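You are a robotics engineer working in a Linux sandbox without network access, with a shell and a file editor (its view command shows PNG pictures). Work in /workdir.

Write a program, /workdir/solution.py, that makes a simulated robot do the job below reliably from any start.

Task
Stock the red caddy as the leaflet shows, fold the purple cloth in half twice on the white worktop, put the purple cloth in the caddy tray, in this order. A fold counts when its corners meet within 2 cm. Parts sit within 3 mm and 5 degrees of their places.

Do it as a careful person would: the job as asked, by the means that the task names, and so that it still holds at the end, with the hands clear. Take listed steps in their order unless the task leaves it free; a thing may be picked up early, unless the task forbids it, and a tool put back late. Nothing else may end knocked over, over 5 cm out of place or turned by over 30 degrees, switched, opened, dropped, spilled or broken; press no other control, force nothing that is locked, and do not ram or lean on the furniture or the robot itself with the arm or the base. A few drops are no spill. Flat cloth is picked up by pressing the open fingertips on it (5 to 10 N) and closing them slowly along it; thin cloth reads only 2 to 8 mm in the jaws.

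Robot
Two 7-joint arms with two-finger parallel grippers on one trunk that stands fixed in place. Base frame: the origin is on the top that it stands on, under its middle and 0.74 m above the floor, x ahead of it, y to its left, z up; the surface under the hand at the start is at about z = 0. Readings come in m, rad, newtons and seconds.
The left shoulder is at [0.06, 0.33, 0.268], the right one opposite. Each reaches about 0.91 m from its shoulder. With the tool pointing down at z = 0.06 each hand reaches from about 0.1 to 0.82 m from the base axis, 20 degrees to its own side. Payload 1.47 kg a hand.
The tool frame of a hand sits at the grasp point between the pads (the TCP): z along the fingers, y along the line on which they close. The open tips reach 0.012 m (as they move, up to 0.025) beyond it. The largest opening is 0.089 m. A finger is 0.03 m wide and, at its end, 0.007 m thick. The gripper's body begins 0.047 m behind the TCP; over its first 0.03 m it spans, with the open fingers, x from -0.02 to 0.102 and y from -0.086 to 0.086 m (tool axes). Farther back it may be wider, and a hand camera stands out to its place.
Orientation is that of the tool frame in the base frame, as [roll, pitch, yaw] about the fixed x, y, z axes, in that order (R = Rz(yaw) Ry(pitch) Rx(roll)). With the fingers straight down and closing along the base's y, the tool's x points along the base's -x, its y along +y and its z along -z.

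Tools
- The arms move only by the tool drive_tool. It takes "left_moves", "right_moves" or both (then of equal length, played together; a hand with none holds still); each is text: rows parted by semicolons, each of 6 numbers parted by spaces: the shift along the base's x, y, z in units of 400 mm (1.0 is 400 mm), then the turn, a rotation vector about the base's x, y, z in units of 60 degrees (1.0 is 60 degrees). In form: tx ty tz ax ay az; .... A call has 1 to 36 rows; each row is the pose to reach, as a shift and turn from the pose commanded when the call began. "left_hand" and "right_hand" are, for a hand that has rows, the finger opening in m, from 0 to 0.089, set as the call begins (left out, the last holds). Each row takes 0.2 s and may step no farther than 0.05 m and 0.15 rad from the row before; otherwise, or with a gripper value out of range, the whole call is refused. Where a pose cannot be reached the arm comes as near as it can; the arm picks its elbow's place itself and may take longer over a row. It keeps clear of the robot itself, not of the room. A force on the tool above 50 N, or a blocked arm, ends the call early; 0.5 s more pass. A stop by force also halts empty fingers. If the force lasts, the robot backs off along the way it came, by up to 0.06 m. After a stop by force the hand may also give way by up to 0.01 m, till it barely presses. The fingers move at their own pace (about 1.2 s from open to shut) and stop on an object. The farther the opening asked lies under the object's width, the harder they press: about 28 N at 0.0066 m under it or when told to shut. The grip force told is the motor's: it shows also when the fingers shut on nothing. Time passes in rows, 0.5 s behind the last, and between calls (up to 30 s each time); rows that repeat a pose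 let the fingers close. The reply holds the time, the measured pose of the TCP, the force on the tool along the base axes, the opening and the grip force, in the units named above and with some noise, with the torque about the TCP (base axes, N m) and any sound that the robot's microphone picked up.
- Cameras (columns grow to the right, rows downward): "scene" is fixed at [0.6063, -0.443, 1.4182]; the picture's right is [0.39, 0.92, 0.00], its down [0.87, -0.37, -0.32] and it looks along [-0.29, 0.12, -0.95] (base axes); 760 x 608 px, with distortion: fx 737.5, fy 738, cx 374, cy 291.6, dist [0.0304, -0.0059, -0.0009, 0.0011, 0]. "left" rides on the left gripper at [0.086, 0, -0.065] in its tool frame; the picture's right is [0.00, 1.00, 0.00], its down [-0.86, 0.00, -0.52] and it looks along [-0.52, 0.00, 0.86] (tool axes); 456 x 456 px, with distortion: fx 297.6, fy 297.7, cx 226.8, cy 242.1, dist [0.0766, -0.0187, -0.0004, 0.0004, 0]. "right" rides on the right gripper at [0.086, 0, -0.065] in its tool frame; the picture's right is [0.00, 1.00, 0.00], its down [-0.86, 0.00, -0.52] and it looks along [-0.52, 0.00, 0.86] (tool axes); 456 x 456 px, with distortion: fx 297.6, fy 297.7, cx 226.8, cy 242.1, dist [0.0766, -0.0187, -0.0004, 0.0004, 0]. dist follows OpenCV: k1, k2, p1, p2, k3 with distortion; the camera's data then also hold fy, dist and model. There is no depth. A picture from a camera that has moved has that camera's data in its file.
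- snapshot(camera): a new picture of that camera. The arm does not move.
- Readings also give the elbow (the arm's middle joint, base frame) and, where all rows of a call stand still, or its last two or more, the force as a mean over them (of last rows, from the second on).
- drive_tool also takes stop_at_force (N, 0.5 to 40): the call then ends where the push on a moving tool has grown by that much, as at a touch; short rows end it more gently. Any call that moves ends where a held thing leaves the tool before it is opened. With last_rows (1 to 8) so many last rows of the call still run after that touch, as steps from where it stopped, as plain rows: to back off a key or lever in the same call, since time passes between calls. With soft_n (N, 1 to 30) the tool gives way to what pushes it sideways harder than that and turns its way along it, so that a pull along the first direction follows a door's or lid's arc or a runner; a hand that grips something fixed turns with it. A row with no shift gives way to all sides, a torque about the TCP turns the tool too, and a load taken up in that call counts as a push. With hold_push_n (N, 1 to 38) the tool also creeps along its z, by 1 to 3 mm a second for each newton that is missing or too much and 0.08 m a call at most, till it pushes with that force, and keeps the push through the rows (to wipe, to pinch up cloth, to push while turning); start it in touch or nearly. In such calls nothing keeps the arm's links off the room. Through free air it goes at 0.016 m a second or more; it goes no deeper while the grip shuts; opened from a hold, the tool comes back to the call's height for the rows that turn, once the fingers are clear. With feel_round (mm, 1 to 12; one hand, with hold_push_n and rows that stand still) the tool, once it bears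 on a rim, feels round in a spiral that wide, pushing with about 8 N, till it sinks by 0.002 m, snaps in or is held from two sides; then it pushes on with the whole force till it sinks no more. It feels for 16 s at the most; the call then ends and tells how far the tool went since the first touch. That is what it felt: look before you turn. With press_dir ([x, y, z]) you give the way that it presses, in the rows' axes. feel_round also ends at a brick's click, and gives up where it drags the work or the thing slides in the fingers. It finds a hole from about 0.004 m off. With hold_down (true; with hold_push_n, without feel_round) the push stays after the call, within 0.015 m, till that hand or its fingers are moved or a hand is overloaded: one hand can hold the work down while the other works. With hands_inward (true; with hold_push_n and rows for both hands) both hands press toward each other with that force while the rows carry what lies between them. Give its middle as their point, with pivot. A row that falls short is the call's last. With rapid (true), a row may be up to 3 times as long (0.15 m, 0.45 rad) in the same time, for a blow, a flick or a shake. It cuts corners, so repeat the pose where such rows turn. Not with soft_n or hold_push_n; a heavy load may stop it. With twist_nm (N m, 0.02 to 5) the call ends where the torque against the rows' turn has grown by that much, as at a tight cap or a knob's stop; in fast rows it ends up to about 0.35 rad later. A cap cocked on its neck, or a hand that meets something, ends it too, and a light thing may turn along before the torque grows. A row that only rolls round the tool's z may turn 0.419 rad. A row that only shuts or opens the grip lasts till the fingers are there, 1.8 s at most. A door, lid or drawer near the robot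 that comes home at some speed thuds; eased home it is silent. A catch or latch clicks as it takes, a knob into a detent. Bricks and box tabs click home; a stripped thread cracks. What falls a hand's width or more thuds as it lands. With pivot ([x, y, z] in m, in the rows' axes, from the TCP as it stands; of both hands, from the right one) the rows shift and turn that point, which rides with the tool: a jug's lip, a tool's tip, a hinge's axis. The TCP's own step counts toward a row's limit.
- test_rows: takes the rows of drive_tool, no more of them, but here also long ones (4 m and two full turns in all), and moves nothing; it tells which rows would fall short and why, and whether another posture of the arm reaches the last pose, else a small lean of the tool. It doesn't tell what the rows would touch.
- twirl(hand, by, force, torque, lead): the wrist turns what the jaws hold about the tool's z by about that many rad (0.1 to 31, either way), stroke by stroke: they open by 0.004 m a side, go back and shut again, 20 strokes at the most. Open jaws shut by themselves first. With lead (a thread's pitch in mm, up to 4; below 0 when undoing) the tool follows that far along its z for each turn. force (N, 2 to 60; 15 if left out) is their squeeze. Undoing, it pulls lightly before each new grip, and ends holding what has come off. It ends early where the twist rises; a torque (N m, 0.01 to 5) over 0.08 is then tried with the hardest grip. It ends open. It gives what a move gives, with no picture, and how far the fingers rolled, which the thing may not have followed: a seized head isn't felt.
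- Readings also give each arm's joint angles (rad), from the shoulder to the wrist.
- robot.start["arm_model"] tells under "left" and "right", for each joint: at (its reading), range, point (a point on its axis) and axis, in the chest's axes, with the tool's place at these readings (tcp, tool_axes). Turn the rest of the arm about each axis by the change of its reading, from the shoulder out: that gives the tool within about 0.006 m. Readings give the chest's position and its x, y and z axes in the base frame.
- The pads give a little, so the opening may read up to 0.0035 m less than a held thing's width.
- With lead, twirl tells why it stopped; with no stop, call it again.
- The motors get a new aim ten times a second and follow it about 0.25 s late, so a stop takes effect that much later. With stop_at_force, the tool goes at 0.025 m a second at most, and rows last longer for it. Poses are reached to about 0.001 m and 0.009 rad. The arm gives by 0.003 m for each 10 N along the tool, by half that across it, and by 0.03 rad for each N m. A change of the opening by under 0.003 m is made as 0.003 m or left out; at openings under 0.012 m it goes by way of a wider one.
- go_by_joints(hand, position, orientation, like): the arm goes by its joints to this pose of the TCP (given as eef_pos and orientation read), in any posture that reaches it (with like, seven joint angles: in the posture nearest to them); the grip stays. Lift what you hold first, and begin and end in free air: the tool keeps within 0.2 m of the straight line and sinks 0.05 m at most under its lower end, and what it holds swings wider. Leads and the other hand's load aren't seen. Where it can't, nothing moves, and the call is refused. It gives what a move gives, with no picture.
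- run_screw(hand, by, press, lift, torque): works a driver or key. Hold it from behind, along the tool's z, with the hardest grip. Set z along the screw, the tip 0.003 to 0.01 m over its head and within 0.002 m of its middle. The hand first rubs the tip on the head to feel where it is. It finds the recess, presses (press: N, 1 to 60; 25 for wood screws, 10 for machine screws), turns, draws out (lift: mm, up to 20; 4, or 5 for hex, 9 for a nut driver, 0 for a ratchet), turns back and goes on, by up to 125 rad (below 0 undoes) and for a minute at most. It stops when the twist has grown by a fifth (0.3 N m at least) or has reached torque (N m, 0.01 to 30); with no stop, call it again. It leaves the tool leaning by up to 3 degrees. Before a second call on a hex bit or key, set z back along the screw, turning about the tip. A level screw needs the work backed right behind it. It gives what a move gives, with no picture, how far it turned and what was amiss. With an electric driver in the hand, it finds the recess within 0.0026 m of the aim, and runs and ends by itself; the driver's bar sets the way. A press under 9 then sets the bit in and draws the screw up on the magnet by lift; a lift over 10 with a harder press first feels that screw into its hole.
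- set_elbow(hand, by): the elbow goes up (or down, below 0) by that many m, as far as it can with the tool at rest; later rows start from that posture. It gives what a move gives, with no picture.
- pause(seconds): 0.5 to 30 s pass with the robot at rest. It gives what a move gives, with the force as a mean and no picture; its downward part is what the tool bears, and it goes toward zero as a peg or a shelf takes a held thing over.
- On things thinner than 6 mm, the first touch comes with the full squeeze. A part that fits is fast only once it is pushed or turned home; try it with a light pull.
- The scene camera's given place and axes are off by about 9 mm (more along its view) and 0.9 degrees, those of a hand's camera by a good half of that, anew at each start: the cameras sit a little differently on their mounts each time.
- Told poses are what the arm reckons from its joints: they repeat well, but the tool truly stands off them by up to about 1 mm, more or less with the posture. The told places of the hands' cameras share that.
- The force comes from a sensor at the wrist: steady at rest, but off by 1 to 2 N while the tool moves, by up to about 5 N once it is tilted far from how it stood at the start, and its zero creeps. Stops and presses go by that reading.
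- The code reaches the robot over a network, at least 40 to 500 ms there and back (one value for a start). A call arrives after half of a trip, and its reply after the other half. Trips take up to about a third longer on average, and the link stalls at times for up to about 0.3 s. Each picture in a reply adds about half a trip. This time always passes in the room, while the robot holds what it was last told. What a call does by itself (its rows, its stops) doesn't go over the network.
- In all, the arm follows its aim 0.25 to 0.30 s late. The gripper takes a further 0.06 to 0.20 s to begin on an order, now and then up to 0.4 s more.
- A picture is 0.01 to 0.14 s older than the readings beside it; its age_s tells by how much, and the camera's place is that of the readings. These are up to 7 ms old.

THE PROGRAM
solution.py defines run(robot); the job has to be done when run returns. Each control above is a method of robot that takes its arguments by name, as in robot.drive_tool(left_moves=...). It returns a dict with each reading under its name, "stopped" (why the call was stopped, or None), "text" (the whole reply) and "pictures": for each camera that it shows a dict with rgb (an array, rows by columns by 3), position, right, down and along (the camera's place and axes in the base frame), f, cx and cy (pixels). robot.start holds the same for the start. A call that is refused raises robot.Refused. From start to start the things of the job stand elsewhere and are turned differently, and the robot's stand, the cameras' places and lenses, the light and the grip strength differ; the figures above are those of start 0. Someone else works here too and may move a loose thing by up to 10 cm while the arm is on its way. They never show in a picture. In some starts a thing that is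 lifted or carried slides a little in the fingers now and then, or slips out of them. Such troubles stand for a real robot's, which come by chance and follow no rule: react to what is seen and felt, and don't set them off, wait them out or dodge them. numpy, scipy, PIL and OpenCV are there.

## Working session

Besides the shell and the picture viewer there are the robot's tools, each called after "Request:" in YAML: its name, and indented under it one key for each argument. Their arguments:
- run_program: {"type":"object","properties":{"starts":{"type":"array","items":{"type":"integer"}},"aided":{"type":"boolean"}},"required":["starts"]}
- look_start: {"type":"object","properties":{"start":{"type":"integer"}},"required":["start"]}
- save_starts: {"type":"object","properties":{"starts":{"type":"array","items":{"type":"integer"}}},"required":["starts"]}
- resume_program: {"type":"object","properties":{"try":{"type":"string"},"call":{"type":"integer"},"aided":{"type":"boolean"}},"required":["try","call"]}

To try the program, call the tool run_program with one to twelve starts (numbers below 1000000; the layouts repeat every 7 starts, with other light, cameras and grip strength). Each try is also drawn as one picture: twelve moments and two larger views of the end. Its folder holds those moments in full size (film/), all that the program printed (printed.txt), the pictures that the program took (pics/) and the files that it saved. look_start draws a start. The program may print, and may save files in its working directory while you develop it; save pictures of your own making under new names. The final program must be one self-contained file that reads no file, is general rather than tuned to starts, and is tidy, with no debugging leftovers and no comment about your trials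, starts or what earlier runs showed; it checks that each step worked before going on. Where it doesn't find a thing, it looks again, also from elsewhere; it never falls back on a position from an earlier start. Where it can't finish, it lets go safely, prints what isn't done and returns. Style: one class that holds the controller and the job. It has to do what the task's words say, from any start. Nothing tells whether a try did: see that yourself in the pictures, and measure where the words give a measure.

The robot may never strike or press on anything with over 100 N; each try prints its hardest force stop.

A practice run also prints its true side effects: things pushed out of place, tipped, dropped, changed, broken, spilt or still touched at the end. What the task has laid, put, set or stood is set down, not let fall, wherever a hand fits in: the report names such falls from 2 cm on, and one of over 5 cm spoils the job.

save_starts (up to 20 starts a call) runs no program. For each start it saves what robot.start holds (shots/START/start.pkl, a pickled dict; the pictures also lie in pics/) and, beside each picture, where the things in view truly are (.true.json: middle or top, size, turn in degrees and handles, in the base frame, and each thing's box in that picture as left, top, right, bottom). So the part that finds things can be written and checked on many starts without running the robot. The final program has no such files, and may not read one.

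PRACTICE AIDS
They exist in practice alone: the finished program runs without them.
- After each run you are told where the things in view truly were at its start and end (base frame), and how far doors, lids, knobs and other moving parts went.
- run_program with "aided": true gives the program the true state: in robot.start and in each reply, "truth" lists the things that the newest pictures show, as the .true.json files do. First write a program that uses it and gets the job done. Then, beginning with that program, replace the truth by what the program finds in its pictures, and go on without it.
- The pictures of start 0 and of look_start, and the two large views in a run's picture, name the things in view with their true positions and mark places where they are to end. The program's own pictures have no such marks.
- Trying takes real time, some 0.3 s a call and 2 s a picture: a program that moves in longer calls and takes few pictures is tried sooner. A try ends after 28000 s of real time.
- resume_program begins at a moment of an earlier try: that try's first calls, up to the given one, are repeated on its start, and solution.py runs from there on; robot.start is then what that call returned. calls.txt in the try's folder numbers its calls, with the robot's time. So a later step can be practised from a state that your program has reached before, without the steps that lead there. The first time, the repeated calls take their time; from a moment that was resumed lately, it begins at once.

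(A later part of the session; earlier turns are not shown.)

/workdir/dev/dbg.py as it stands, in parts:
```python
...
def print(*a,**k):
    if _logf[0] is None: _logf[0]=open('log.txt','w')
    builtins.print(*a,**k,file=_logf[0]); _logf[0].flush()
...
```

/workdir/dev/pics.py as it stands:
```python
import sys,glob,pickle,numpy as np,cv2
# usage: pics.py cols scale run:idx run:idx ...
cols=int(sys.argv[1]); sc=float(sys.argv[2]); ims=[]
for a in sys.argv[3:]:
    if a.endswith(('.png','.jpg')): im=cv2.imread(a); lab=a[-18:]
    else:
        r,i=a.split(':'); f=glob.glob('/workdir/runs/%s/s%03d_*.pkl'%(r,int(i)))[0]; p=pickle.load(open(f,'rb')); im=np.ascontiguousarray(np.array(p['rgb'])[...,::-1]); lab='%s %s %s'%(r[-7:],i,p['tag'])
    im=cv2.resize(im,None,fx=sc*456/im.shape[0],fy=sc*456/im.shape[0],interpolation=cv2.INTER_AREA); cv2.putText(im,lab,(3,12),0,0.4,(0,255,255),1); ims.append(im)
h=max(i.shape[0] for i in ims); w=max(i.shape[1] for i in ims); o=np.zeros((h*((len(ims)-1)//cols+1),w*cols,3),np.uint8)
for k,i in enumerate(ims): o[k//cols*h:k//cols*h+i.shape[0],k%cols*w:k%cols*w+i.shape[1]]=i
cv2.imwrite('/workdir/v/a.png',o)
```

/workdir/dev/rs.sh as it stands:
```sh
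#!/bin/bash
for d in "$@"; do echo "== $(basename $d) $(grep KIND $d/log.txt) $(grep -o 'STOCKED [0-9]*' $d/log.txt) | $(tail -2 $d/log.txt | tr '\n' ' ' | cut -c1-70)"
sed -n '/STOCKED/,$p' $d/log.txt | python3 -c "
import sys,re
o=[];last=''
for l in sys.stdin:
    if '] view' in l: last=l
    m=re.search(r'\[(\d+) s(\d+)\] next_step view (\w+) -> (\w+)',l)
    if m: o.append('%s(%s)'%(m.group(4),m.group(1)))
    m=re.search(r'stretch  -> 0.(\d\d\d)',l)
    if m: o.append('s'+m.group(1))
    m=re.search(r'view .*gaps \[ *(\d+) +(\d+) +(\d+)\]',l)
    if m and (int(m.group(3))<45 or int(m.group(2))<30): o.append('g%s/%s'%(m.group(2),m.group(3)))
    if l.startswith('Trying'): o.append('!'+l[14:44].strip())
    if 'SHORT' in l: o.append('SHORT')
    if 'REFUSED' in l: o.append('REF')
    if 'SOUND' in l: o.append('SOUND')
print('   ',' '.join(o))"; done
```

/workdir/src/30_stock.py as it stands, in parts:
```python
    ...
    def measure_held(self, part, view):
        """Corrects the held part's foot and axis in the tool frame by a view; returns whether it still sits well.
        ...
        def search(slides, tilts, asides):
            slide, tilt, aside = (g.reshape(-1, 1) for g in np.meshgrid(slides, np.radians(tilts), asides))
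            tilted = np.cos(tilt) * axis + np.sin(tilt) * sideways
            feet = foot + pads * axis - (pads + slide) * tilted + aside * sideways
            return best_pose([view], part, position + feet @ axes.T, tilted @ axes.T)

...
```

```bash
cd /workdir; dev/rs.sh runs/088_*; grep -c "measure_held.*False" runs/088_*/log.txt | tr '\n' ' '
```

```text
== 088_start122 KIND ('lay_out', 2, 'left') STOCKED 363 | GAVE UP dev limit real 2415 
    s269 !INJECTED s296 s238 rough(585) s304 drawn(674) !the cloth's side could not be heap(769) heap(804) heap(843) s261 drawn(918) !the cloth's side could not be heap(1010) s319 s230
== 088_start123 KIND ('stretch', 3, 'right') STOCKED 237 | GAVE UP dev limit real 2403 
    !INJECTED heap(355) heap(407) heap(448) s216 rough(538) s192 rough(614) SHORT s302 s225 rough(750) s306 !the right hand gets at no tip heap(908) heap(945)
== 088_start124 KIND ('fold_first', 2, 'left') STOCKED 299 | GAVE UP dev limit real 2411 
    s281 laid(394) !INJECTED g20/261 g20/254 s292 g19/307 !the right hand gets at no tip g20/132 heap(683) g15/197 heap(728) heap(780) s263 s176 SHORT SHORT rough(934) SHORT s200 rough(1024)
== 088_start125 KIND ('fold_first', 1, 'right') STOCKED 264 | GAVE UP dev limit real 2405 
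    s272 laid(349) !INJECTED heap(510) heap(558) s265 s283 drawn(701) s242 rough(792) !the cloth's side could not be heap(895) s325 s217
== 088_start126 KIND ('fold_second', 1, 'left') STOCKED 308 | GAVE UP dev limit real 2406 
    s280 laid(386) strip(475) g7/313 !INJECTED heap(597) heap(635) s319 s253 rough(773) !the cloth's side could not be heap(879) !the cloth could not be pinched heap(950) s373
== 088_start127 KIND ('fold_second', 2, 'right') STOCKED 258 | GAVE UP dev limit real 2419 
    s289 laid(343) strip(429) g6/317 !INJECTED heap(544) g14/46 heap(594) heap(640) heap(683) s270 s244 rough(814) !the cloth slipped out of a han !the cloth slipped out of a han !the cloth slipped out of a han !the cloth slipped out of a han heap(923) s225 !the cloth slipped out of a han
== 088_start128 KIND ('stow', 1, 'right') STOCKED 248 | GAVE UP dev limit real 2409 
    s269 laid(334) strip(423) g4/315 square(485) g20/77 heap(529) s338 s245 rough(672) s250 rough(751) !the cloth slipped out of a han !the cloth slipped out of a han !the cloth slipped out of a han !the cloth slipped out of a han heap(871) s408 s283 drawn(1019)
== 088_start129 KIND ('stow', 1, 'right') STOCKED 235 | GAVE UP dev limit real 2407 
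    s271 laid(316) strip(401) g5/314 square(462) heap(500) heap(538) s219 rough(613) s355 s206 rough(758) SHORT heap(799) s307 s194 rough(931) SHORT !the cloth's side could not be
== 088_start130 KIND ('stretch', 2, 'left') STOCKED 286 | GAVE UP dev limit real 2408 
    !INJECTED s342 s253 rough(546) !the cloth's side could not be heap(660) s332 s253 rough(824) s367 s283 drawn(1006) s325 s262 drawn(1168)
== 088_start131 KIND None STOCKED 379 | GAVE UP dev limit real 2404 
    s288 laid(454) strip(540) g6/317 square(603) heap(642) s222 s211 rough(763) s202 rough(842) !the cloth's side could not be heap(943) heap(980) !the cloth could not be pinched !the cloth could not be pinched !the cloth could not be pinched s265 s186 rough(1185) heap(1226)
== 088_start132 KIND None STOCKED 266 | GAVE UP dev limit real 2401 
    s289 laid(348) strip(437) g7/316 square(500) heap(541) heap(582) REF SHORT !the left hand can't get down t SHORT s373 s253 rough(762) s219 rough(840) s319 s253 rough(975) s259 drawn(1068)
== 088_start133 KIND None STOCKED 239 | GAVE UP dev limit real 2401 
    s268 laid(314) strip(400) g5/315 square(458) g21/83 heap(496) s350 s253 rough(624) s292 drawn(729) !the cloth slipped out of a han s319 s265 drawn(946) s170 SHORT SHORT !the hands could not carry the SHORT SHORT !the hands could not carry the SHORT SHORT !the hands could not carry the SHORT SHORT !the hands could not carry the SHORT SHORT heap(1074) !the cloth's side could not be
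runs/088_start122/log.txt:2 runs/088_start123/log.txt:0 runs/088_start124/log.txt:0 runs/088_start125/log.txt:0 runs/088_start126/log.txt:0 runs/088_start127/log.txt:0 runs/088_start128/log.txt:0 runs/088_start129/log.txt:0 runs/088_start130/log.txt:0 runs/088_start131/log.txt:1 runs/088_start132/log.txt:0 runs/088_start133/log.txt:0 
```

```bash
cd /workdir; for s in 128 129 131 132 133; do echo == $s; grep -A6 "next_step view laid" runs/088_start$s/log.txt | tail -6 | cut -c1-200; done; diff <(sed -n '/def fold_second/,/def stow/p' bak/src_084/40_cloth.py) <(sed -n '/def fold_second/,/def stow/p' src/40_cloth.py); diff <(sed -n '/def lift_by_midline/,/def fold_first/p' bak/src_084/40_cloth.py) <(sed -n '/def lift_by_midline/,/def fold_first/p' src/40_cloth.py);  diff bak/src_084/00_head.py src/00_head.py; diff bak/src_084/20_motion.py src/20_motion.py
```

```text
== 128
[432 s36] view [[394,-394,2],[396,-81,4],[399,-79,6],[395,-390,2]] sides [312 158 314 159] stray 4 gaps [  4   4 315]
     pinch left [ 389 -234    2] yaw -0 w 3.2 right [ 255 -230    2] yaw 180 w 3.6
[485 s36] fold_second  -> None
[485 s36] next_step view strip -> square
[495 s37] view [[324,-305,1],[310,-291,1],[370,-304,13],[383,-314,1]] sides [171 153 156 184] stray 15 gaps [20 20 77]
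     tip left [ 0.376 -0.16 ] @47 [32 28] corner 2 at 144 mm
== 129
[410 s36] view [[394,-393,2],[398,-83,5],[401,-79,6],[395,-390,3]] sides [313 157 312 159] stray 3 gaps [  3   5 314]
     pinch left [ 386 -234    3] yaw -0 w 2.9 right [ 255 -231    2] yaw 180 w 3.6
[462 s36] fold_second  -> None
[462 s36] next_step view strip -> square
[470 s37] view [[316,-355,9],[315,-297,1],[380,-312,4],[379,-318,7]] sides [147 157 204 191] stray 35 gaps [ 7 59 77]
     tip left [ 0.373 -0.16 ] @50 [32 29] corner 1 at 149 mm
== 131
[549 s59] view [[395,-393,2],[397,-82,6],[398,-76,8],[396,-389,3]] sides [313 157 316 158] stray 3 gaps [  4   6 317]
     pinch left [ 388 -234    2] yaw 0 w 2.8 right [ 257 -231    2] yaw -180 w 3.6
[603 s59] fold_second  -> None
[603 s59] next_step view strip -> square
[612 s60] view [[345,-316,1],[302,-262,2],[379,-263,3],[381,-317,1]] sides [161 161 153 181] stray 10 gaps [36 54 96]
     tip left [ 0.377 -0.164] @45 [32 29] corner 2 at 99 mm
== 132
[446 s37] view [[392,-394,1],[399,-84,6],[400,-78,7],[396,-388,2]] sides [313 158 315 158] stray 3 gaps [  6   7 316]
     pinch left [ 388 -235    2] yaw -1 w 2.7 right [ 256 -230    1] yaw 179 w 3.6
[500 s37] fold_second  -> None
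[500 s37] next_step view strip -> square
[509 s38] view [[337,-325,1],[300,-281,1],[379,-279,13],[384,-313,1]] sides [163 161 161 189] stray 12 gaps [36 49 90]
     tip left [ 0.375 -0.161] @49 [33 28] corner 2 at 118 mm
== 133
[408 s37] view [[392,-395,1],[399,-84,5],[400,-80,7],[392,-391,3]] sides [313 154 315 158] stray 4 gaps [  4   5 315]
     pinch left [ 386 -235    3] yaw -1 w 2.7 right [ 256 -230    2] yaw 179 w 3.2
[458 s37] fold_second  -> None
[458 s37] next_step view strip -> square
[467 s38] view [[308,-354,1],[308,-333,1],[379,-314,2],[383,-318,1]] sides [160 165 159 170] stray 26 gaps [ 6 21 83]
     tip left [ 0.377 -0.161] @52 [35 30] corner 2 at 153 mm
8,11c8,9
<         span = self.lift_by_midline(corners[2:].mean(0), corners[:2].mean(0), [HANDS], SLOWLY)
<         self.land(span)
< 
<     def land(self, span):
---
>         along = unit(corners[2] - corners[3])
>         span = self.lift_by_midline(corners[2:].mean(0) + 0.0025 * along, corners[:2].mean(0), [HANDS], SLOWLY)
6a7
>                 self.release(HANDS)
11c12
<     def fold_first(self, corners):
---
>     def fold_first(self, hem, beyond, extra):
12a13
> OTHER = {"left": "right", "right": "left"}
36c37
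< CORNER_SHARES = np.array([0.33, 0.27, 0.26])    # how much of small discs round a flat corner is cloth
---
> CORNER = 0.345          # no more than this share of a small disc round a corner is cloth
46,49c47,49
< MODE = "X"
< CHECK = True
< DRIFT = 0.0
< LAY = ((0.18, 0.33, 0), (0.185, 0.28, 0), (0.25, 0.21, 0.25), (0.33, 0.12, 0.55), (0.41, 0.045, 0.8), (0.475, 0.008, 1))
---
> LAY = ((0.18, 0.33), (0.185, 0.28), (0.25, 0.21), (0.33, 0.12), (0.41, 0.045), (0.475, 0.008))
> DRAW_ON = ((0.22, 0.025), (0.17, 0.095), (0.17, 0.02))
> TRAIL = {"left": ((-0.11, 0.44), (-0.2, 0.3), (-0.3, 0.012)), "right": ((-0.1, 0.45), (-0.25, 0.32), (-0.58, 0.012))}
```

```bash
cd /workdir; python3 dev/pics.py 3 0.8 088_start128:36 088_start128:37 088_start129:37 088_start131:60 088_start132:38 088_start133:38; sed -n '/def fold_second/,/def stow/p' bak/src_084/40_cloth.py; grep -n "LANDING" -A2 bak/src_084/00_head.py; for d in runs/08[2-7]*; do echo $d $(grep -h "pinch left.*right" $d/log.txt | tail -1) $(grep -A3 "fold_second" $d/log.txt | grep -o "gaps.*" | head -1); done | grep pinch | head -30
```

```text
    def fold_second(self, corners):
        """Lifts the strip by its middle and lays it down toward the caddy.

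        Both hands close at once and slowly, so that both layers rise into one ridge. The left hand, which has the
        open edges, leans and runs ahead, so that it draws their corners even.
        """
        self.wait_aside("right")
        span = self.lift_by_midline(corners[2:].mean(0), corners[:2].mean(0), [HANDS], SLOWLY)
        self.land(span)

    def land(self, span):
        poses = {hand: [] for hand in HANDS}
        for x, y, z, lean, ahead in LANDING:
            point = np.array([x, y, z])
            poses["left"].append(tipped(point, tool(0, lean, 90)))
            poses["right"].append(self.fingers_at("right", point - span * heading(ahead), 180))
        self.tow({hand: way[:1] for hand, way in poses.items()}, 0.02, 4)
        self.tow({hand: way[1:] for hand, way in poses.items()}, 0.012, 2)
        self.release(HANDS, 0.022)

    def stow(self, corners):
50:LANDING = ((0.382, -0.36, 0.16, 30, 0), (0.382, -0.33, 0.12, 32, 0), (0.38, -0.28, 0.075, 35, 0),
51-           (0.375, -0.24, 0.042, 35, 1), (0.371, -0.21, 0.024, 35, 2.3), (0.366, -0.175, 0.012, 35, 4))
52-SLOWLY = (0.0415, 0.038, 0.033, 0.027, 0.02, 0.012)
```

View /workdir/v/a.png

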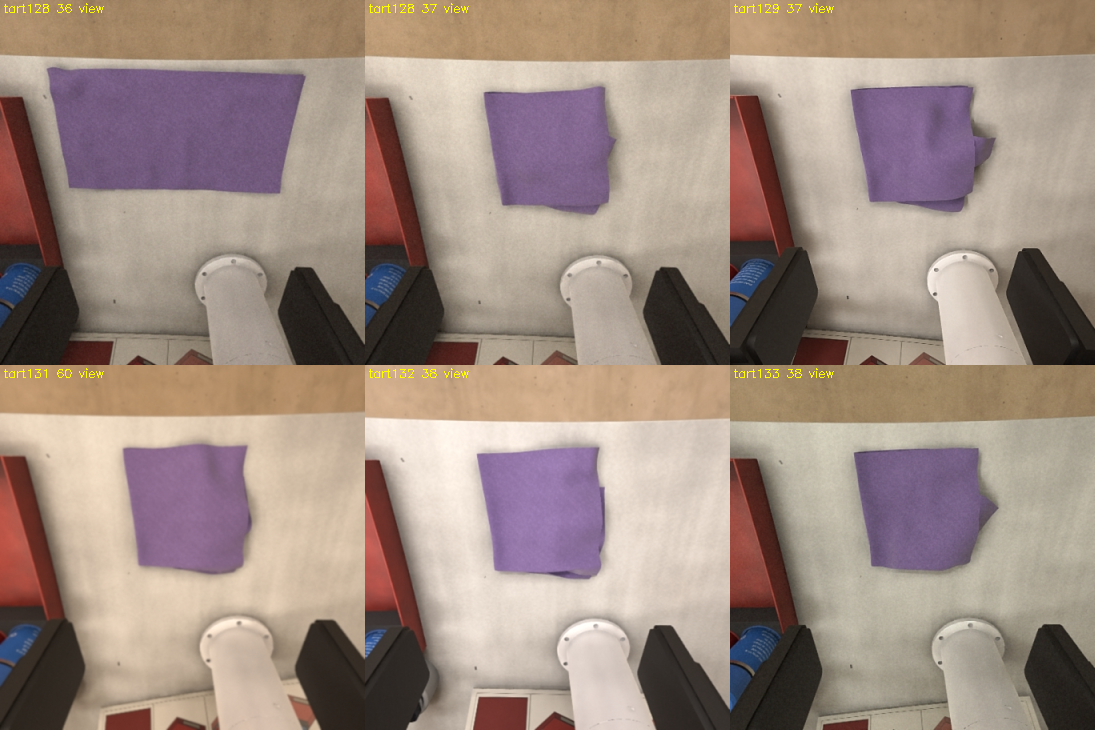

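```bash
cd /workdir; diff <(sed -n '/def fingers_at/,/def view_cloth/p' bak/src_084/40_cloth.py) <(sed -n '/def fingers_at/,/def view_cloth/p' src/40_cloth.py); diff <(sed -n '/def lift_by_midline/,/def fold_second/p' bak/src_084/40_cloth.py) <(sed -n '/def lift_by_midline/,/def fold_second/p' src/40_cloth.py); ls -d runs/07[3-9]* runs/08[0-7]* | sed 's/runs.//' | tr '\n' ' '; cat dev/f2s.sh; dev/f2s.sh runs/07[3-9]* runs/08[0-7]* 2>/dev/null | cut -c1-190 | head -50
```

```text
37c37
<         return (-85 < roll < 165 and self.posture(hand, position, axes)[1] < 0.015
---
>         return (-85 < roll < 165 and self.posture(hand, position, axes)[1] < 0.004
45c45,48
<             if not self.swing(hand, at_height(position, max(position[2], 0.13)), axes):
---
>             high = at_height(position, max(position[2], 0.13))
>             away = unit(at_height(high - self.pose(OTHER[hand])[0], 0.0))
>             asides = (0.0 * UP, 0.05 * away, 0.05 * UP + 0.09 * unit(away + unit(at_height(start - high, 0.0))))
>             if not any(self.swing(hand, high + aside, axes) for aside in asides):
6a7
>                 self.release(HANDS)
11,16c12,19
<     def fold_first(self, corners):
<         """Lifts the spread cloth by its middle and draws it back onto the worktop over the edge."""
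<         half = np.linalg.norm(corners[1] - corners[0]) / 2 + 0.002
<         span = self.lift_by_midline(corners[1] + half * unit(corners[2] - corners[1]),
<                                     corners[0] + half * unit(corners[3] - corners[0]), [["right"], ["left"]], [0.04])
<         self.draw_over_edge(span, -0.235, 0.25)
---
>     def fold_first(self, hem, beyond, extra):
>         """Lifts the spread cloth by its middle and draws it back onto the worktop over the edge.
> 
>         The middle is measured from a hem's left and right corner toward places beyond them on the cloth's sides.
>         """
>         half = np.linalg.norm(hem[0] - hem[1]) / 2 + extra
>         span = self.lift_by_midline(*(hem + half * unit(beyond - hem)), [["right"], ["left"]], [0.04])
>         self.draw_over_edge(span, -0.235, (0.25, 0.005))
073_start75 073_start76 073_start77 073_start78 073_start79 073_start80 073_start81 073_start82 073_start83 073_start84 073_start85 074_start86 074_start87 074_start88 074_start89 074_start90 074_start91 074_start92 074_start93 074_start94 074_start95 074_start96 074_start97 075_start96 076_start96 077_start96 078_start96 079_start96 080_start96 081_start96 082_start100 082_start101 082_start102 082_start103 082_start104 082_start105 082_start106 082_start107 082_start108 082_start109 082_start98 082_start99 083_start96 084_start96 085_start90 086_start90 087_start110 087_start111 087_start112 087_start113 087_start114 087_start115 087_start116 087_start117 087_start118 087_start119 087_start120 087_start121 #!/bin/bash
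for d in "$@"; do echo "== $(basename $d) $(grep KIND $d/log.txt) $(grep -c 'Trying again' $d/log.txt) retries $(grep -o 'STOCKED [0-9]*' $d/log.txt) $(tail -2 $d/log.txt | tr '\n' ' ' | cut -c1-60)"; sed -n '/fold_first  *->/,$p' $d/log.txt | grep -e " view " -e "pinch " -e "tow w" -e TROUBLE -e SHORT -e REFUSED | head -${N:-8} | grep -v "${X:-zzz}" | cut -c1-150; done
== 073_start75 KIND ('lay_out', 2, 'left') 3 retries STOCKED 219 GAVE UP dev limit real 1901 
== 073_start76 KIND ('stretch', 3, 'right') 2 retries STOCKED 242 GAVE UP dev limit real 1904 
== 073_start77 KIND ('fold_first', 2, 'left') 3 retries STOCKED 238 GAVE UP dev limit real 1922 
== 073_start78 KIND ('fold_first', 1, 'right') 6 retries STOCKED 545 GAVE UP dev limit real 1901 
== 073_start79 KIND ('narrow', 1, 'left') 2 retries STOCKED 256 GAVE UP dev limit real 1908 
[439 s37] view [[393,-394,1],[396,-83,6],[397,-79,10],[395,-388,3]] sides [313 157 314 158] stray 3 gaps [  6   7 315]
     pinch left [ 385 -236    2] yaw -1 w 3.2 right [ 254 -230    2] yaw 179 w 4.9
     tow w 2.3 4.9 y [-257 -200 -227 -247] x [350 332 391 393] z [ 1  5 23 24] max 79
     tow w 2.3 4.9 y [-313 -301 -351 -373] x [337 316 384 392] z [ 1  7 13 20] max 105
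     tow w 2.3 4.3 y [-296 -285 -306 -311] x [323 303 372 388] z [ 1  2 13  4] max 89
[502 s41] view [[323,-296,1],[303,-285,2],[373,-308,11],[388,-314,3]] sides [171 155 157 188] stray 14 gaps [18 23 90]
     pinch right [ 365 -176    2] yaw 47 w 2.9
[543 s44] view [[344,-362,1],[282,-293,1],[342,-530,11],[341,-496,2]] sides [267  78 314 182] stray 33 gaps [ 35  93 245]
== 073_start80 KIND ('fold_second', 2, 'left') 2 retries STOCKED 222 GAVE UP dev limit real 1900 
[385 s36] view [[393,-394,1],[398,-84,6],[399,-80,9],[396,-389,2]] sides [314 158 315 158] stray 3 gaps [  5   6 314]
     pinch left [ 388 -239    5] yaw -1 w 6.0 right [ 256 -231    2] yaw 179 w 3.6
     tow w 4.5 3.6 y [-244 -231 -229 -244] x [397 392 395 401] z [19 24 24 28] max 17
[423] fold_second TROUBLE INJECTED
[455 s39] view [[274,-421,1],[288,-431,9],[292,-460,1],[262,-433,2]] sides [174 141 156 130] stray 10 gaps [17 19 43]
     pinch right [ 273 -441    9] yaw -101 w 8.4
[499 s42] view [[317,-538,24],[321,-555,20],[307,-552,1],[298,-555,1]] sides [158 142 114  93] stray 19 gaps [ 9 18 34]
     pinch right [ 339 -524    3] yaw -80 w 4.5
== 073_start81 KIND ('fold_second', 2, 'right') 3 retries STOCKED 332 GAVE UP dev limit real 1916 
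[508 s60] view [[392,-397,1],[392,-82,6],[393,-77,7],[395,-389,3]] sides [310 159 318 155] stray 5 gaps [  5   9 320]
     pinch left [ 384 -237    3] yaw -1 w 4.3 right [ 254 -231    2] yaw 179 w 3.6
     tow w 4.1 3.6 y [-243 -231 -231 -244] x [399 393 397 398] z [19 22 24 26] max 14
[552] fold_second TROUBLE INJECTED
[587 s62] view [[347,-257,6],[343,-254,1],[350,-227,1],[334,-288,1]] sides [ 70 127 128 144] stray 9 gaps [ 7 28 63]
     pinch right [ 312 -228    9] yaw 89 w 6.9
[626 s65] view [[288,-465,1],[290,-454,1],[368,-578,1],[275,-469,1]] sides [187 100 143 151] stray 13 gaps [ 11  14 146]
     pinch right [ 313 -464    4] yaw 52 w 4.3
== 073_start82 KIND ('stow', 1, 'right') 7 retries STOCKED 226 GAVE UP dev limit real 1903 
[395 s36] view [[393,-396,2],[395,-84,6],[393,-79,12],[395,-391,2]] sides [315 157 315 157] stray 4 gaps [  5   8 317]
     pinch left [ 386 -238    4] yaw -1 w 3.9 right [ 255 -232    2] yaw 179 w 4.4
     tow w 3.9 4.4 y [-243 -231 -227 -243] x [394 390 390 395] z [16 21 22 20] max 18
     tow w 3.9 4.4 y [-365 -353 -349 -363] x [390 385 384 393] z [ 8 12 12 15] max 18
     tow w 3.9 4.4 y [-320 -317 -307 -315] x [389 382 387 391] z [7 1 1 8] max 14
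[453 s40] view [[389,-321,7],[382,-317,1],[387,-307,1],[391,-315,8]] sides [161 156 165 161] stray 4 gaps [ 6 10 15]
     pinch right [ 301 -166    4] yaw 4 w 4.4
[470] stow TROUBLE INJECTED
== 073_start83 KIND None 1 retries STOCKED 283 Done: the caddy is stocked, and the folded cloth lies in its
[456 s48] view [[392,-395,1],[398,-84,5],[401,-79,8],[393,-391,2]] sides [313 159 313 156] stray 3 gaps [  4   7 316]
     pinch left [ 387 -237    3] yaw -2 w 3.2 right [ 256 -230    2] yaw 178 w 3.6
     tow w 3.2 3.6 y [-236 -226 -226 -237] x [397 391 394 396] z [19 24 24 26] max 13
     tow w 2.9 3.6 y [-362 -352 -350 -362] x [389 382 382 393] z [ 9 13 12 20] max 18
     tow w 2.9 3.6 y [-321 -316 -307 -318] x [386 381 386 382] z [5 1 1 7] max 15
[511 s52] view [[386,-322,5],[381,-316,1],[386,-307,1],[382,-319,7]] sides [155 161 164 155] stray 4 gaps [ 5  7 16]
     pinch right [ 300 -168    6] yaw 4 w 4.0
[537 s53] view [[339,34,11],[333,36,5],[338,42,5],[337,36,13]] sides [161 159 161 160] stray 2 gaps [ 3  8 10]
== 073_start84 KIND None 0 retries STOCKED 246 Done: the caddy is stocked, and the folded cloth lies in its
```

```bash
cd /workdir; for d in runs/0[67][0-9]* runs/08[0-8]*; do [ -f $d/log.txt ] || continue; python3 - $d <<'E'
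import sys,re
d=sys.argv[1]; L=open(d+'/log.txt').read().split('\n')
for i,l in enumerate(L):
    if re.match(r'\s+pinch left .* right ',l):
        prev=[x for x in L[:i] if '] view' in x]
        if not prev: continue
        nxt=[x for x in L[i:] if '] view' in x]; tw=[x for x in L[i:i+3] if 'tow w' in x]
        m=re.search(r'left \[ *(\d+) +(-\d+) +(\d+)\] yaw \S+ w (\S+) right \[ *(\d+) +(-\d+) +(\d+)\] yaw \S+ w (\S+)',l)
        c=re.search(r'view (\[\[.*?\]\])',prev[-1])
        if not c: continue
        c=eval(c.group(1)); xs=[p[0] for p in c]; ys=sorted(p[1] for p in c)
        print(d[5:],'L',m.group(1,2,4),'R',m.group(5,6,8),'x',xs,'ymid %.1f'%(sum(ys)/4),'| lift',re.search(r'max \d+',tw[0]).group(0) if tw else '', '| after',re.search(r'gaps.*',nxt[0]).group(0) if nxt and 'gaps' in nxt[0] else '', 'INJ' if any('INJECTED' in x for x in L[i:i+6]) else '')
        break
E
done | sed "s/'//g"
```

```text
070_start61 L (388, -237, 3.5) R (256, -231, 3.8) x [393, 399, 401, 395] ymid -236.8 | lift max 68 | after gaps [35 69 96] 
070_start68 L (388, -237, 4.9) R (255, -230, 4.9) x [391, 398, 399, 394] ymid -236.8 | lift max 16 | after gaps [ 4  9 14] 
070_start69 L (388, -237, 3.0) R (256, -230, 3.7) x [394, 399, 401, 395] ymid -235.5 | lift max 81 | after gaps [27 55 89] 
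070_start70 L (389, -235, 4.4) R (258, -228, 3.9) x [394, 399, 401, 395] ymid -231.0 | lift max 23 | after gaps [ 8 11 22] 
070_start71 L (389, -237, 2.7) R (257, -230, 3.4) x [393, 399, 401, 395] ymid -235.0 | lift max 56 | after gaps [18 22 71] 
070_start72 L (389, -237, 4.6) R (257, -230, 5.3) x [392, 399, 402, 395] ymid -235.8 | lift max 15 | after gaps [ 5  9 13] 
070_start73 L (387, -239, 4.0) R (255, -231, 4.0) x [390, 397, 398, 393] ymid -237.2 | lift max 55 | after gaps [ 9 25 62] 
073_start79 L (385, -236, 3.2) R (254, -230, 4.9) x [393, 396, 397, 395] ymid -236.0 | lift max 79 | after gaps [18 23 90] 
073_start80 L (388, -239, 6.0) R (256, -231, 3.6) x [393, 398, 399, 396] ymid -236.8 | lift max 17 | after gaps [17 19 43] INJ
073_start81 L (384, -237, 4.3) R (254, -231, 3.6) x [392, 392, 393, 395] ymid -236.2 | lift max 14 | after gaps [ 7 28 63] INJ
073_start82 L (386, -238, 3.9) R (255, -232, 4.4) x [393, 395, 393, 395] ymid -237.5 | lift max 18 | after gaps [ 6 10 15] 
073_start83 L (387, -237, 3.2) R (256, -230, 3.6) x [392, 398, 401, 393] ymid -237.2 | lift max 13 | after gaps [ 5  7 16] 
073_start84 L (390, -237, 4.9) R (258, -231, 4.1) x [394, 398, 400, 395] ymid -235.2 | lift max 14 | after gaps [ 5  9 13] 
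073_start85 L (386, -238, 4.4) R (255, -230, 3.6) x [393, 397, 399, 394] ymid -236.2 | lift max 20 | after gaps [10 12 23] 
074_start92 L (387, -238, 3.7) R (257, -230, 3.7) x [393, 397, 397, 394] ymid -237.2 | lift max 26 | after gaps [10 12 30] 
074_start93 L (386, -238, 6.7) R (256, -230, 4.3) x [392, 399, 402, 394] ymid -236.0 | lift max 16 | after gaps [ 8  9 16] 
074_start94 L (386, -237, 4.4) R (254, -231, 3.2) x [391, 396, 397, 393] ymid -235.8 | lift max 15 | after gaps [ 6 11 15] 
074_start95 L (387, -239, 4.9) R (254, -231, 4.9) x [392, 398, 398, 394] ymid -240.0 | lift max 20 | after gaps [ 4 10 17] 
074_start96 L (385, -236, 2.7) R (254, -230, 4.2) x [392, 393, 392, 396] ymid -235.8 | lift max 56 | after gaps [13 33 73] 
074_start97 L (388, -237, 6.9) R (257, -230, 3.6) x [398, 397, 399, 399] ymid -233.5 | lift max 18 | after gaps [ 9 12 21] 
088_start126 L (387, -233, 2.7) R (256, -231, 4.3) x [396, 396, 399, 398] ymid -234.0 | lift  | after gaps [23 34 66] INJ
088_start127 L (389, -235, 3.5) R (257, -230, 3.5) x [392, 400, 401, 396] ymid -236.8 | lift  | after gaps [ 23  40 165] INJ
088_start128 L (389, -234, 3.2) R (255, -230, 3.6) x [394, 396, 399, 395] ymid -236.0 | lift  | after gaps [20 20 77] 
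088_start129 L (386, -234, 2.9) R (255, -231, 3.6) x [394, 398, 401, 395] ymid -236.2 | lift  | after gaps [ 7 59 77] 
088_start131 L (388, -234, 2.8) R (257, -231, 3.6) x [395, 397, 398, 396] ymid -235.0 | lift  | after gaps [36 54 96] 
088_start132 L (388, -235, 2.7) R (256, -230, 3.6) x [392, 399, 400, 396] ymid -236.0 | lift  | after gaps [36 49 90] 
088_start133 L (386, -235, 2.7) R (256, -230, 3.2) x [392, 399, 400, 392] ymid -237.5 | lift  | after gaps [ 6 21 83] 
```

```bash
cd /workdir; ls -t dev | head -60 | tr '\n' ' '; echo; grep -l "trial(" dev/*.py; grep -l "SLOWLY" dev/*.py; for d in runs/06[0-9]* runs/071* runs/072*; do [ -f $d/log.txt ] && echo "$d $(wc -l < $d/log.txt) $(grep -c ' w[0-9]' $d/log.txt)"; done | grep -v "^runs/070" | head -40
```

```text
f4.py p4.py rs.sh c26.py p26.py cl.py p22.py c25.py 40_cloth_onehand.py f2s.sh p5.py f5.py cals.py c22.py c24.py c23.py last.sh c21.py p21.py q2.py sum.py c20.py p20.py c19.py p19.py addcals.sh f2.py f3.py p17.py t18.sh c18.py q1.py t17.sh c17.py c15.py c16.py c14.py cg.sh f1.py 40_cloth_old.py crop.py c13.py tips.py c12.py c11.py c7.py c9.py zoom.py c10.py c8.py c6.py c5.py c4.py cv.py c3.py c2.py dbg.py c1.py e10.py pics.py 
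dev/cl.py
dev/c25.py
dev/f3.py
dev/f4.py
runs/060_start60 31 0
runs/060_start61 13 0
runs/060_start62 27 0
runs/060_start63 27 0
runs/060_start64 31 0
runs/060_start65 28 0
runs/060_start66 32 0
runs/060_start67 32 0
runs/061_start65 4 0
runs/062_start65 8 0
runs/063_start65 4 0
runs/064_start65 5 0
runs/065_start65 5 0
runs/066_start65 9 0
runs/067_start65 9 0
runs/068_start65 9 0
runs/069_start65 9 0
runs/071_start74 28 0
runs/072_start0 37 0
```

```bash
cd /workdir; ls -t dev/*.py | head -22 | xargs ls -l --time-style=+%H:%M | awk '{print $6,$7}' | tr '\n' ' '; echo; for f in c24 c25 c23; do echo "-- $f"; cut -c1-260 dev/$f.py; done; for d in runs/06[1-9]_* runs/071* runs/072*; do echo "== $d"; cut -c1-170 $d/log.txt | tail -$([ ${d:5:2} = 07 ] && echo 40 || echo 5); done | head -120
```

```text
08:26 dev/40_cloth_onehand.py 05:16 dev/c19.py 05:39 dev/c20.py 07:29 dev/c21.py 07:55 dev/c22.py 07:38 dev/c23.py 07:50 dev/c24.py 08:26 dev/c25.py 09:05 dev/c26.py 07:57 dev/cals.py 08:47 dev/cl.py 09:43 dev/f4.py 07:57 dev/f5.py 05:16 dev/p19.py 05:39 dev/p20.py 07:29 dev/p21.py 08:31 dev/p22.py 08:47 dev/p26.py 09:43 dev/p4.py 07:57 dev/p5.py 06:17 dev/q2.py 06:17 dev/sum.py 
-- c24
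def run(robot):
    spy,j=resumed(robot,N); ctrace(j,spy)
    pl=cloth_plan([j.look('right')]); q=oblong(pl,(0.145,0.168),(0.3,0.325)); corners(spy,'strip')
    far,near=q[2:].mean(0),q[:2].mean(0); way=unit(far-near); a=bearing(way)
    j.pinch({'right':(near+INSET*way,a)},OPENS)
    j.swing('left',*aimed(np.array([0.42,-0.05,0.3]),(0.36,-0.5,0.03),-90))
    def sh(tag): spy.tag=tag; ys(spy,tag)
    for k,(pts,step) in enumerate(WAY):
        j.tow({'right':[tipped(np.array(p[:3]),tool(*p[3:])) for p in pts]},step,2); sh('leg%d'%k)
    j.release(['right'],0.025)
    j.wait_aside('left'); pl=j.view_cloth(-0.42)
    print('real',time.time()-spy.t0)
-- c25
def run(robot):
    spy,j=resumed(robot,N); ctrace(j,spy)
    pl=cloth_plan([j.look('right')]); q=oblong(pl,(0.145,0.168),(0.3,0.325)); corners(spy,'strip')
    far,near=q[2:].mean(0)+(0,DY,0),q[:2].mean(0); way=unit(far-near); a=bearing(way); z=np.zeros(3)
    j.wait_aside('right')
    def sh(tag): spy.tag=tag; ys(spy,tag+' w %.1f %.1f'%(j.opening('left')*1000,j.opening('right')*1000))
    j.press('left',far-LIN*way,a,SLOWLY[0],PUSH,3)
    if UPFIRST: j.shift('left',UP*0.02)
    j.pinch({'right':(near+RIN*way,a+180)},RSLOW); sh('right shut')
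    if LIFT: j.shift('right',UP*LIFT+way*FWD,step=0.01,rest=1); sh('right up')
    if UPFIRST: j.shift('left',-UP*0.03,step=0.005,stop_at_force=4); j.shift('left',z,rest=3,hold_push_n=PUSH); sh('left down')
    for k,w in enumerate((*SLOWLY[1:],0.0)):
        j.shift('left',z,jaws=w,rest=0 if w else 5,hold_push_n=PUSH)
        if k in(1,3,5): sh('close')
    j.carry({h:[(at_height(j.fingertips(h),0.168),yaw_of(j.aim[h][1]))] for h in HANDS},0.018,rest=2); sh('hang')
    if LAND:
        j.land(j.span()); j.wait_aside('left'); pl=j.view_cloth()
    print('real',time.time()-spy.t0)
-- c23
def run(robot):
    spy,j=resumed(robot,N); ctrace(j,spy)
    pl=cloth_plan([j.look('right')]); q=oblong(pl,(0.145,0.168),(0.3,0.325)); corners(spy,'strip')
    q[2:,1]+=DY
    dr=j.drive
    def dr2(ways,**k):
        r=dr(ways,**k)
        if 'hold_push_n' in k or k.get('step')==0.035:
            print('  ',*['%s w%.1f F%s T%s tilt%s z%.1f'%(h[0],j.opening(h)*1000,np.round(j.state[h+'_ft_force'],1).tolist(),np.round(j.state[h+'_ft_torque'],2).tolist(),np.round(j.pose(h)[1][:2,2]*1000).astype(int).tolist(),j.fingertips(h)[2]*1000) for h in w
        return r
    j.drive=dr2
    j.fold_second(q)
    j.wait_aside('left'); pl=j.view_cloth()
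    print('real',time.time()-spy.t0)
== runs/061_start65
strip y [-396  -81  -78 -390] x [392 393 395 395] z [1 5 7 2] max 318
[(66.8, 7.1), (62.8, 8.1), (55.6, 7.5), (50.4, 8.0), (42.4, 8.3), (36.0, 8.1), (26.4, 8.1), (20.0, 7.1), (14.0, 7.3), (11.2, 7.0)]
[ 0.3855 -0.2364  0.0026]
lifted w 0.0100 y [-350 -126 -122 -340] x [421 420 423 424] z [1 5 7 2] max 228
== runs/062_start65
lifted w 0.0040 0.0036 y [-237 -228 -228 -235] x [385 387 393 393] z [12 28 31 31] max 22
hang y [-370 -360 -359 -368] x [382 380 385 392] z [13 26 26 34] max 23
down w 0.0040 0.0036 y [-319 -304 -296 -301] x [384 382 387 394] z [5 1 1 7] max 24
released y [-319 -303 -296 -300] x [385 383 388 394] z [4 1 1 8] max 23
[502 s10] view [[385,-319,4],[383,-303,1],[388,-296,1],[394,-300,8]] sides [160 158 173 163] stray 10 gaps [ 9 10 23]
== runs/063_start65
strip y [-396  -81  -78 -390] x [392 393 395 395] z [1 5 7 2] max 318
[ 0.3828 -0.2544  0.0017] [0.11, -0.03, 0.03]
L pinched 0.0056 y [-395  -86  -83 -388] x [402 400 403 405] z [1 5 7 2] max 312
  REFUSED go_by_joints it found no way there; nothing moved
== runs/064_start65
strip y [-396  -81  -78 -390] x [392 393 395 395] z [1 5 7 2] max 318
z 0.0036499769329168263
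[(56.4, 15.7), (56.8, 14.4)] [(4.4, 20.3), (3.6, 4.7)]
pinched y [-378 -113 -110 -369] x [386 405 407 392] z [1 5 7 2] max 269
lifted w 0.0044 0.0036 y [-241 -232 -229 -239] x [387 391 397 397] z [14 32 33 32] max 25
== runs/065_start65
strip y [-396  -81  -78 -390] x [392 393 395 395] z [1 5 7 2] max 318
z 0.003850370181721935
[(54.9, 4.3), (54.3, 2.9)] [(4.8, 3.5), (4.4, 3.0)]
pinched y [-371 -107 -104 -362] x [392 396 398 394] z [1 6 8 3] max 267
lifted w 0.0048 0.0044 y [-237 -229 -228 -237] x [385 391 396 386] z [19 35 37 37] max 23
== runs/066_start65
lifted w 0.0048 0.0036 y [-241 -230 -229 -241] x [397 391 394 401] z [17 22 24 27] max 16
hang y [-365 -354 -352 -365] x [391 384 386 397] z [ 9 13 14 21] max 19
down w 0.0048 0.0036 y [-317 -315 -306 -305] x [397 388 392 400] z [7 1 1 8] max 17
released y [-318 -315 -307 -306] x [396 388 392 400] z [7 1 1 9] max 17
[505 s11] view [[396,-318,7],[388,-315,1],[392,-307,1],[400,-306,9]] sides [160 157 166 163] stray 5 gaps [ 9 10 17]
== runs/067_start65
lifted w 0.0040 0.0036 y [-245 -235 -235 -242] x [386 389 395 396] z [19 36 38 38] max 23
hang y [-372 -362 -361 -370] x [385 383 388 396] z [16 28 28 36] max 23
down w 0.0040 0.0036 y [-318 -304 -294 -299] x [386 382 388 395] z [4 1 1 7] max 24
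released y [-318 -304 -294 -299] x [387 382 388 396] z [3 1 1 7] max 24
[501 s11] view [[387,-318,3],[382,-304,1],[388,-294,1],[396,-299,7]] sides [159 155 174 163] stray 9 gaps [11 12 24]
== runs/068_start65
lifted w 0.0044 0.0048 y [-240 -229 -228 -240] x [396 392 396 400] z [17 23 24 27] max 14
hang y [-366 -355 -354 -366] x [388 383 386 394] z [ 8 13 13 21] max 17
down w 0.0044 0.0036 y [-316 -315 -307 -304] x [395 388 390 400] z [7 1 1 8] max 18
released y [-318 -317 -309 -306] x [395 388 390 400] z [7 1 1 9] max 18
[503 s8] view [[395,-318,7],[388,-317,1],[390,-309,1],[400,-306,9]] sides [160 158 164 163] stray 7 gaps [ 8  9 18]
== runs/069_start65
lifted w 0.0044 0.0036 y [-237 -229 -230 -234] x [413 376 380 420] z [22 25 29 44] max 48
hang y [-294 -287 -287 -293] x [408 371 374 417] z [19 22 26 42] max 51
down w 0.0044 0.0036 y [-241 -236 -231 -224] x [418 367 385 421] z [2 1 1 1] max 55
released y [-241 -236 -231 -225] x [418 367 385 421] z [2 1 1 1] max 55
[503 s8] view [[418,-241,2],[367,-236,1],[385,-231,1],[421,-225,1]] sides [176 155 169 196] stray 28 gaps [16 19 55]
== runs/071_start74
[638 s-1] lay_alone right -> None
[638 s-1] put_down  -> None
[645 s1] view [[337,-417,1],[275,-189,1],[284,-359,3],[308,-589,1]] sides [399 167 300 133] stray 37 gaps [ 79 170 401]
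     tip left [ 0.264 -0.192] @120 [44 40 36] corner 1 at 11 mm
     pinch left [ 282 -209    1] yaw -76 w 2.4
[683 s3] view [[344,-329,1],[332,-121,51],[310,-258,3],[267,-481,1]] sides [319 141 204 148] stray 13 gaps [ 79 147 369]
     tip right [ 0.268 -0.479] @-120 [34 28 24] corner 3 at 2 mm
     pinch right [ 277 -463    1] yaw -120 w 2.4
[724 s4] stretch  -> 0.3571
[737 s4] lay_triangle  -> None
[740 s5] view [[385,-265,4],[184,-125,13],[387,-254,1],[177,-471,20]] sides [414 255 119 200] stray 13 gaps [ 12 241 346]
     tip right [ 0.385 -0.255] @9 [36 35 31] corner 2 at 2 mm
     pinch right [ 353 -260    2] yaw 12 w 3.2
[767 s6] stretch  -> 0.2383
[767 s6] lay_out  -> False
Trying again: the cloth does not hang by one side
[794 s6] lay_alone right -> None
[794 s6] put_down  -> None
[800 s8] view [[308,-609,11],[332,-344,8],[316,-614,20],[273,-404,2]] sides [215 166 115 195] stray 17 gaps [ 13  84 271]
     tip left [ 0.331 -0.34 ] @127 [39 31 24] corner 1 at 4 mm
     tip right [ 0.331 -0.34 ] @127 [39 31 24] corner 1 at 4 mm
     pinch right [ 346 -351    2] yaw -57 w 3.2
[839 s9] lay_alone right -> None
[846 s11] view [[346,-363,3],[335,-602,11],[377,-394,10],[250,-282,7]] sides [355 222 238  69] stray 20 gaps [ 44 126 331]
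     tip left [ 0.307 -0.33 ] @38 [44 45 43] corner 0 at 51 mm
     tip right [ 0.346 -0.368] @73 [23 19 30] corner 0 at 5 mm
     pinch right [ 354 -363    0] yaw 53 w 2.0
GAVE UP dev limit
== runs/072_start0
left at 90 [0.0598 0.85   0.3194]
-120 [17, 8, 8]
-105 [14, 5, 3]
right hand would fall short: row 7 (row 7: the arm would meet the other arm; short by 0.034 m and 0.0 rad; no clear posture reaches the last pose from here; it does with 
-90 [6, 6, 6]
-75 [6, 5, 3]
-60 [6, 8, 8]
-45 [6, 12, 12]
0 [6, 3, 5]
15 [3, -2, 8]
30 [5, -2, 8]
45 [9, 3, -4]
60 [14, -18, -27]
left at 60 [0.3199 0.7802 0.3198]
-120 [29, 32, 34]
-105 [16, 22, 27]
-90 [-7, -30, -29]
-75 [-7, -29, -29]
-60 [-7, -17, -17]
-45 [-15, -17, -20]
0 [-24, -20, 16]
15 [-18, -23, -27]
30 [-8, -18, -21]
45 [-7, -26, -30]
60 [-5, -1, 5]
left at 120 [-0.1986  0.7809  0.3199]
-120 [18, 14, 11]
-105 [11, 17, 17]
-90 [5, 5, 5]
-75 [8, 3, 3]
-60 [6, 5, 5]
-45 [6, 3, 2]
0 [6, 1, 9]
15 [3, -4, 5]
30 [5, -2, 3]
45 [9, 5, 6]
60 [14, 9, 5]
```

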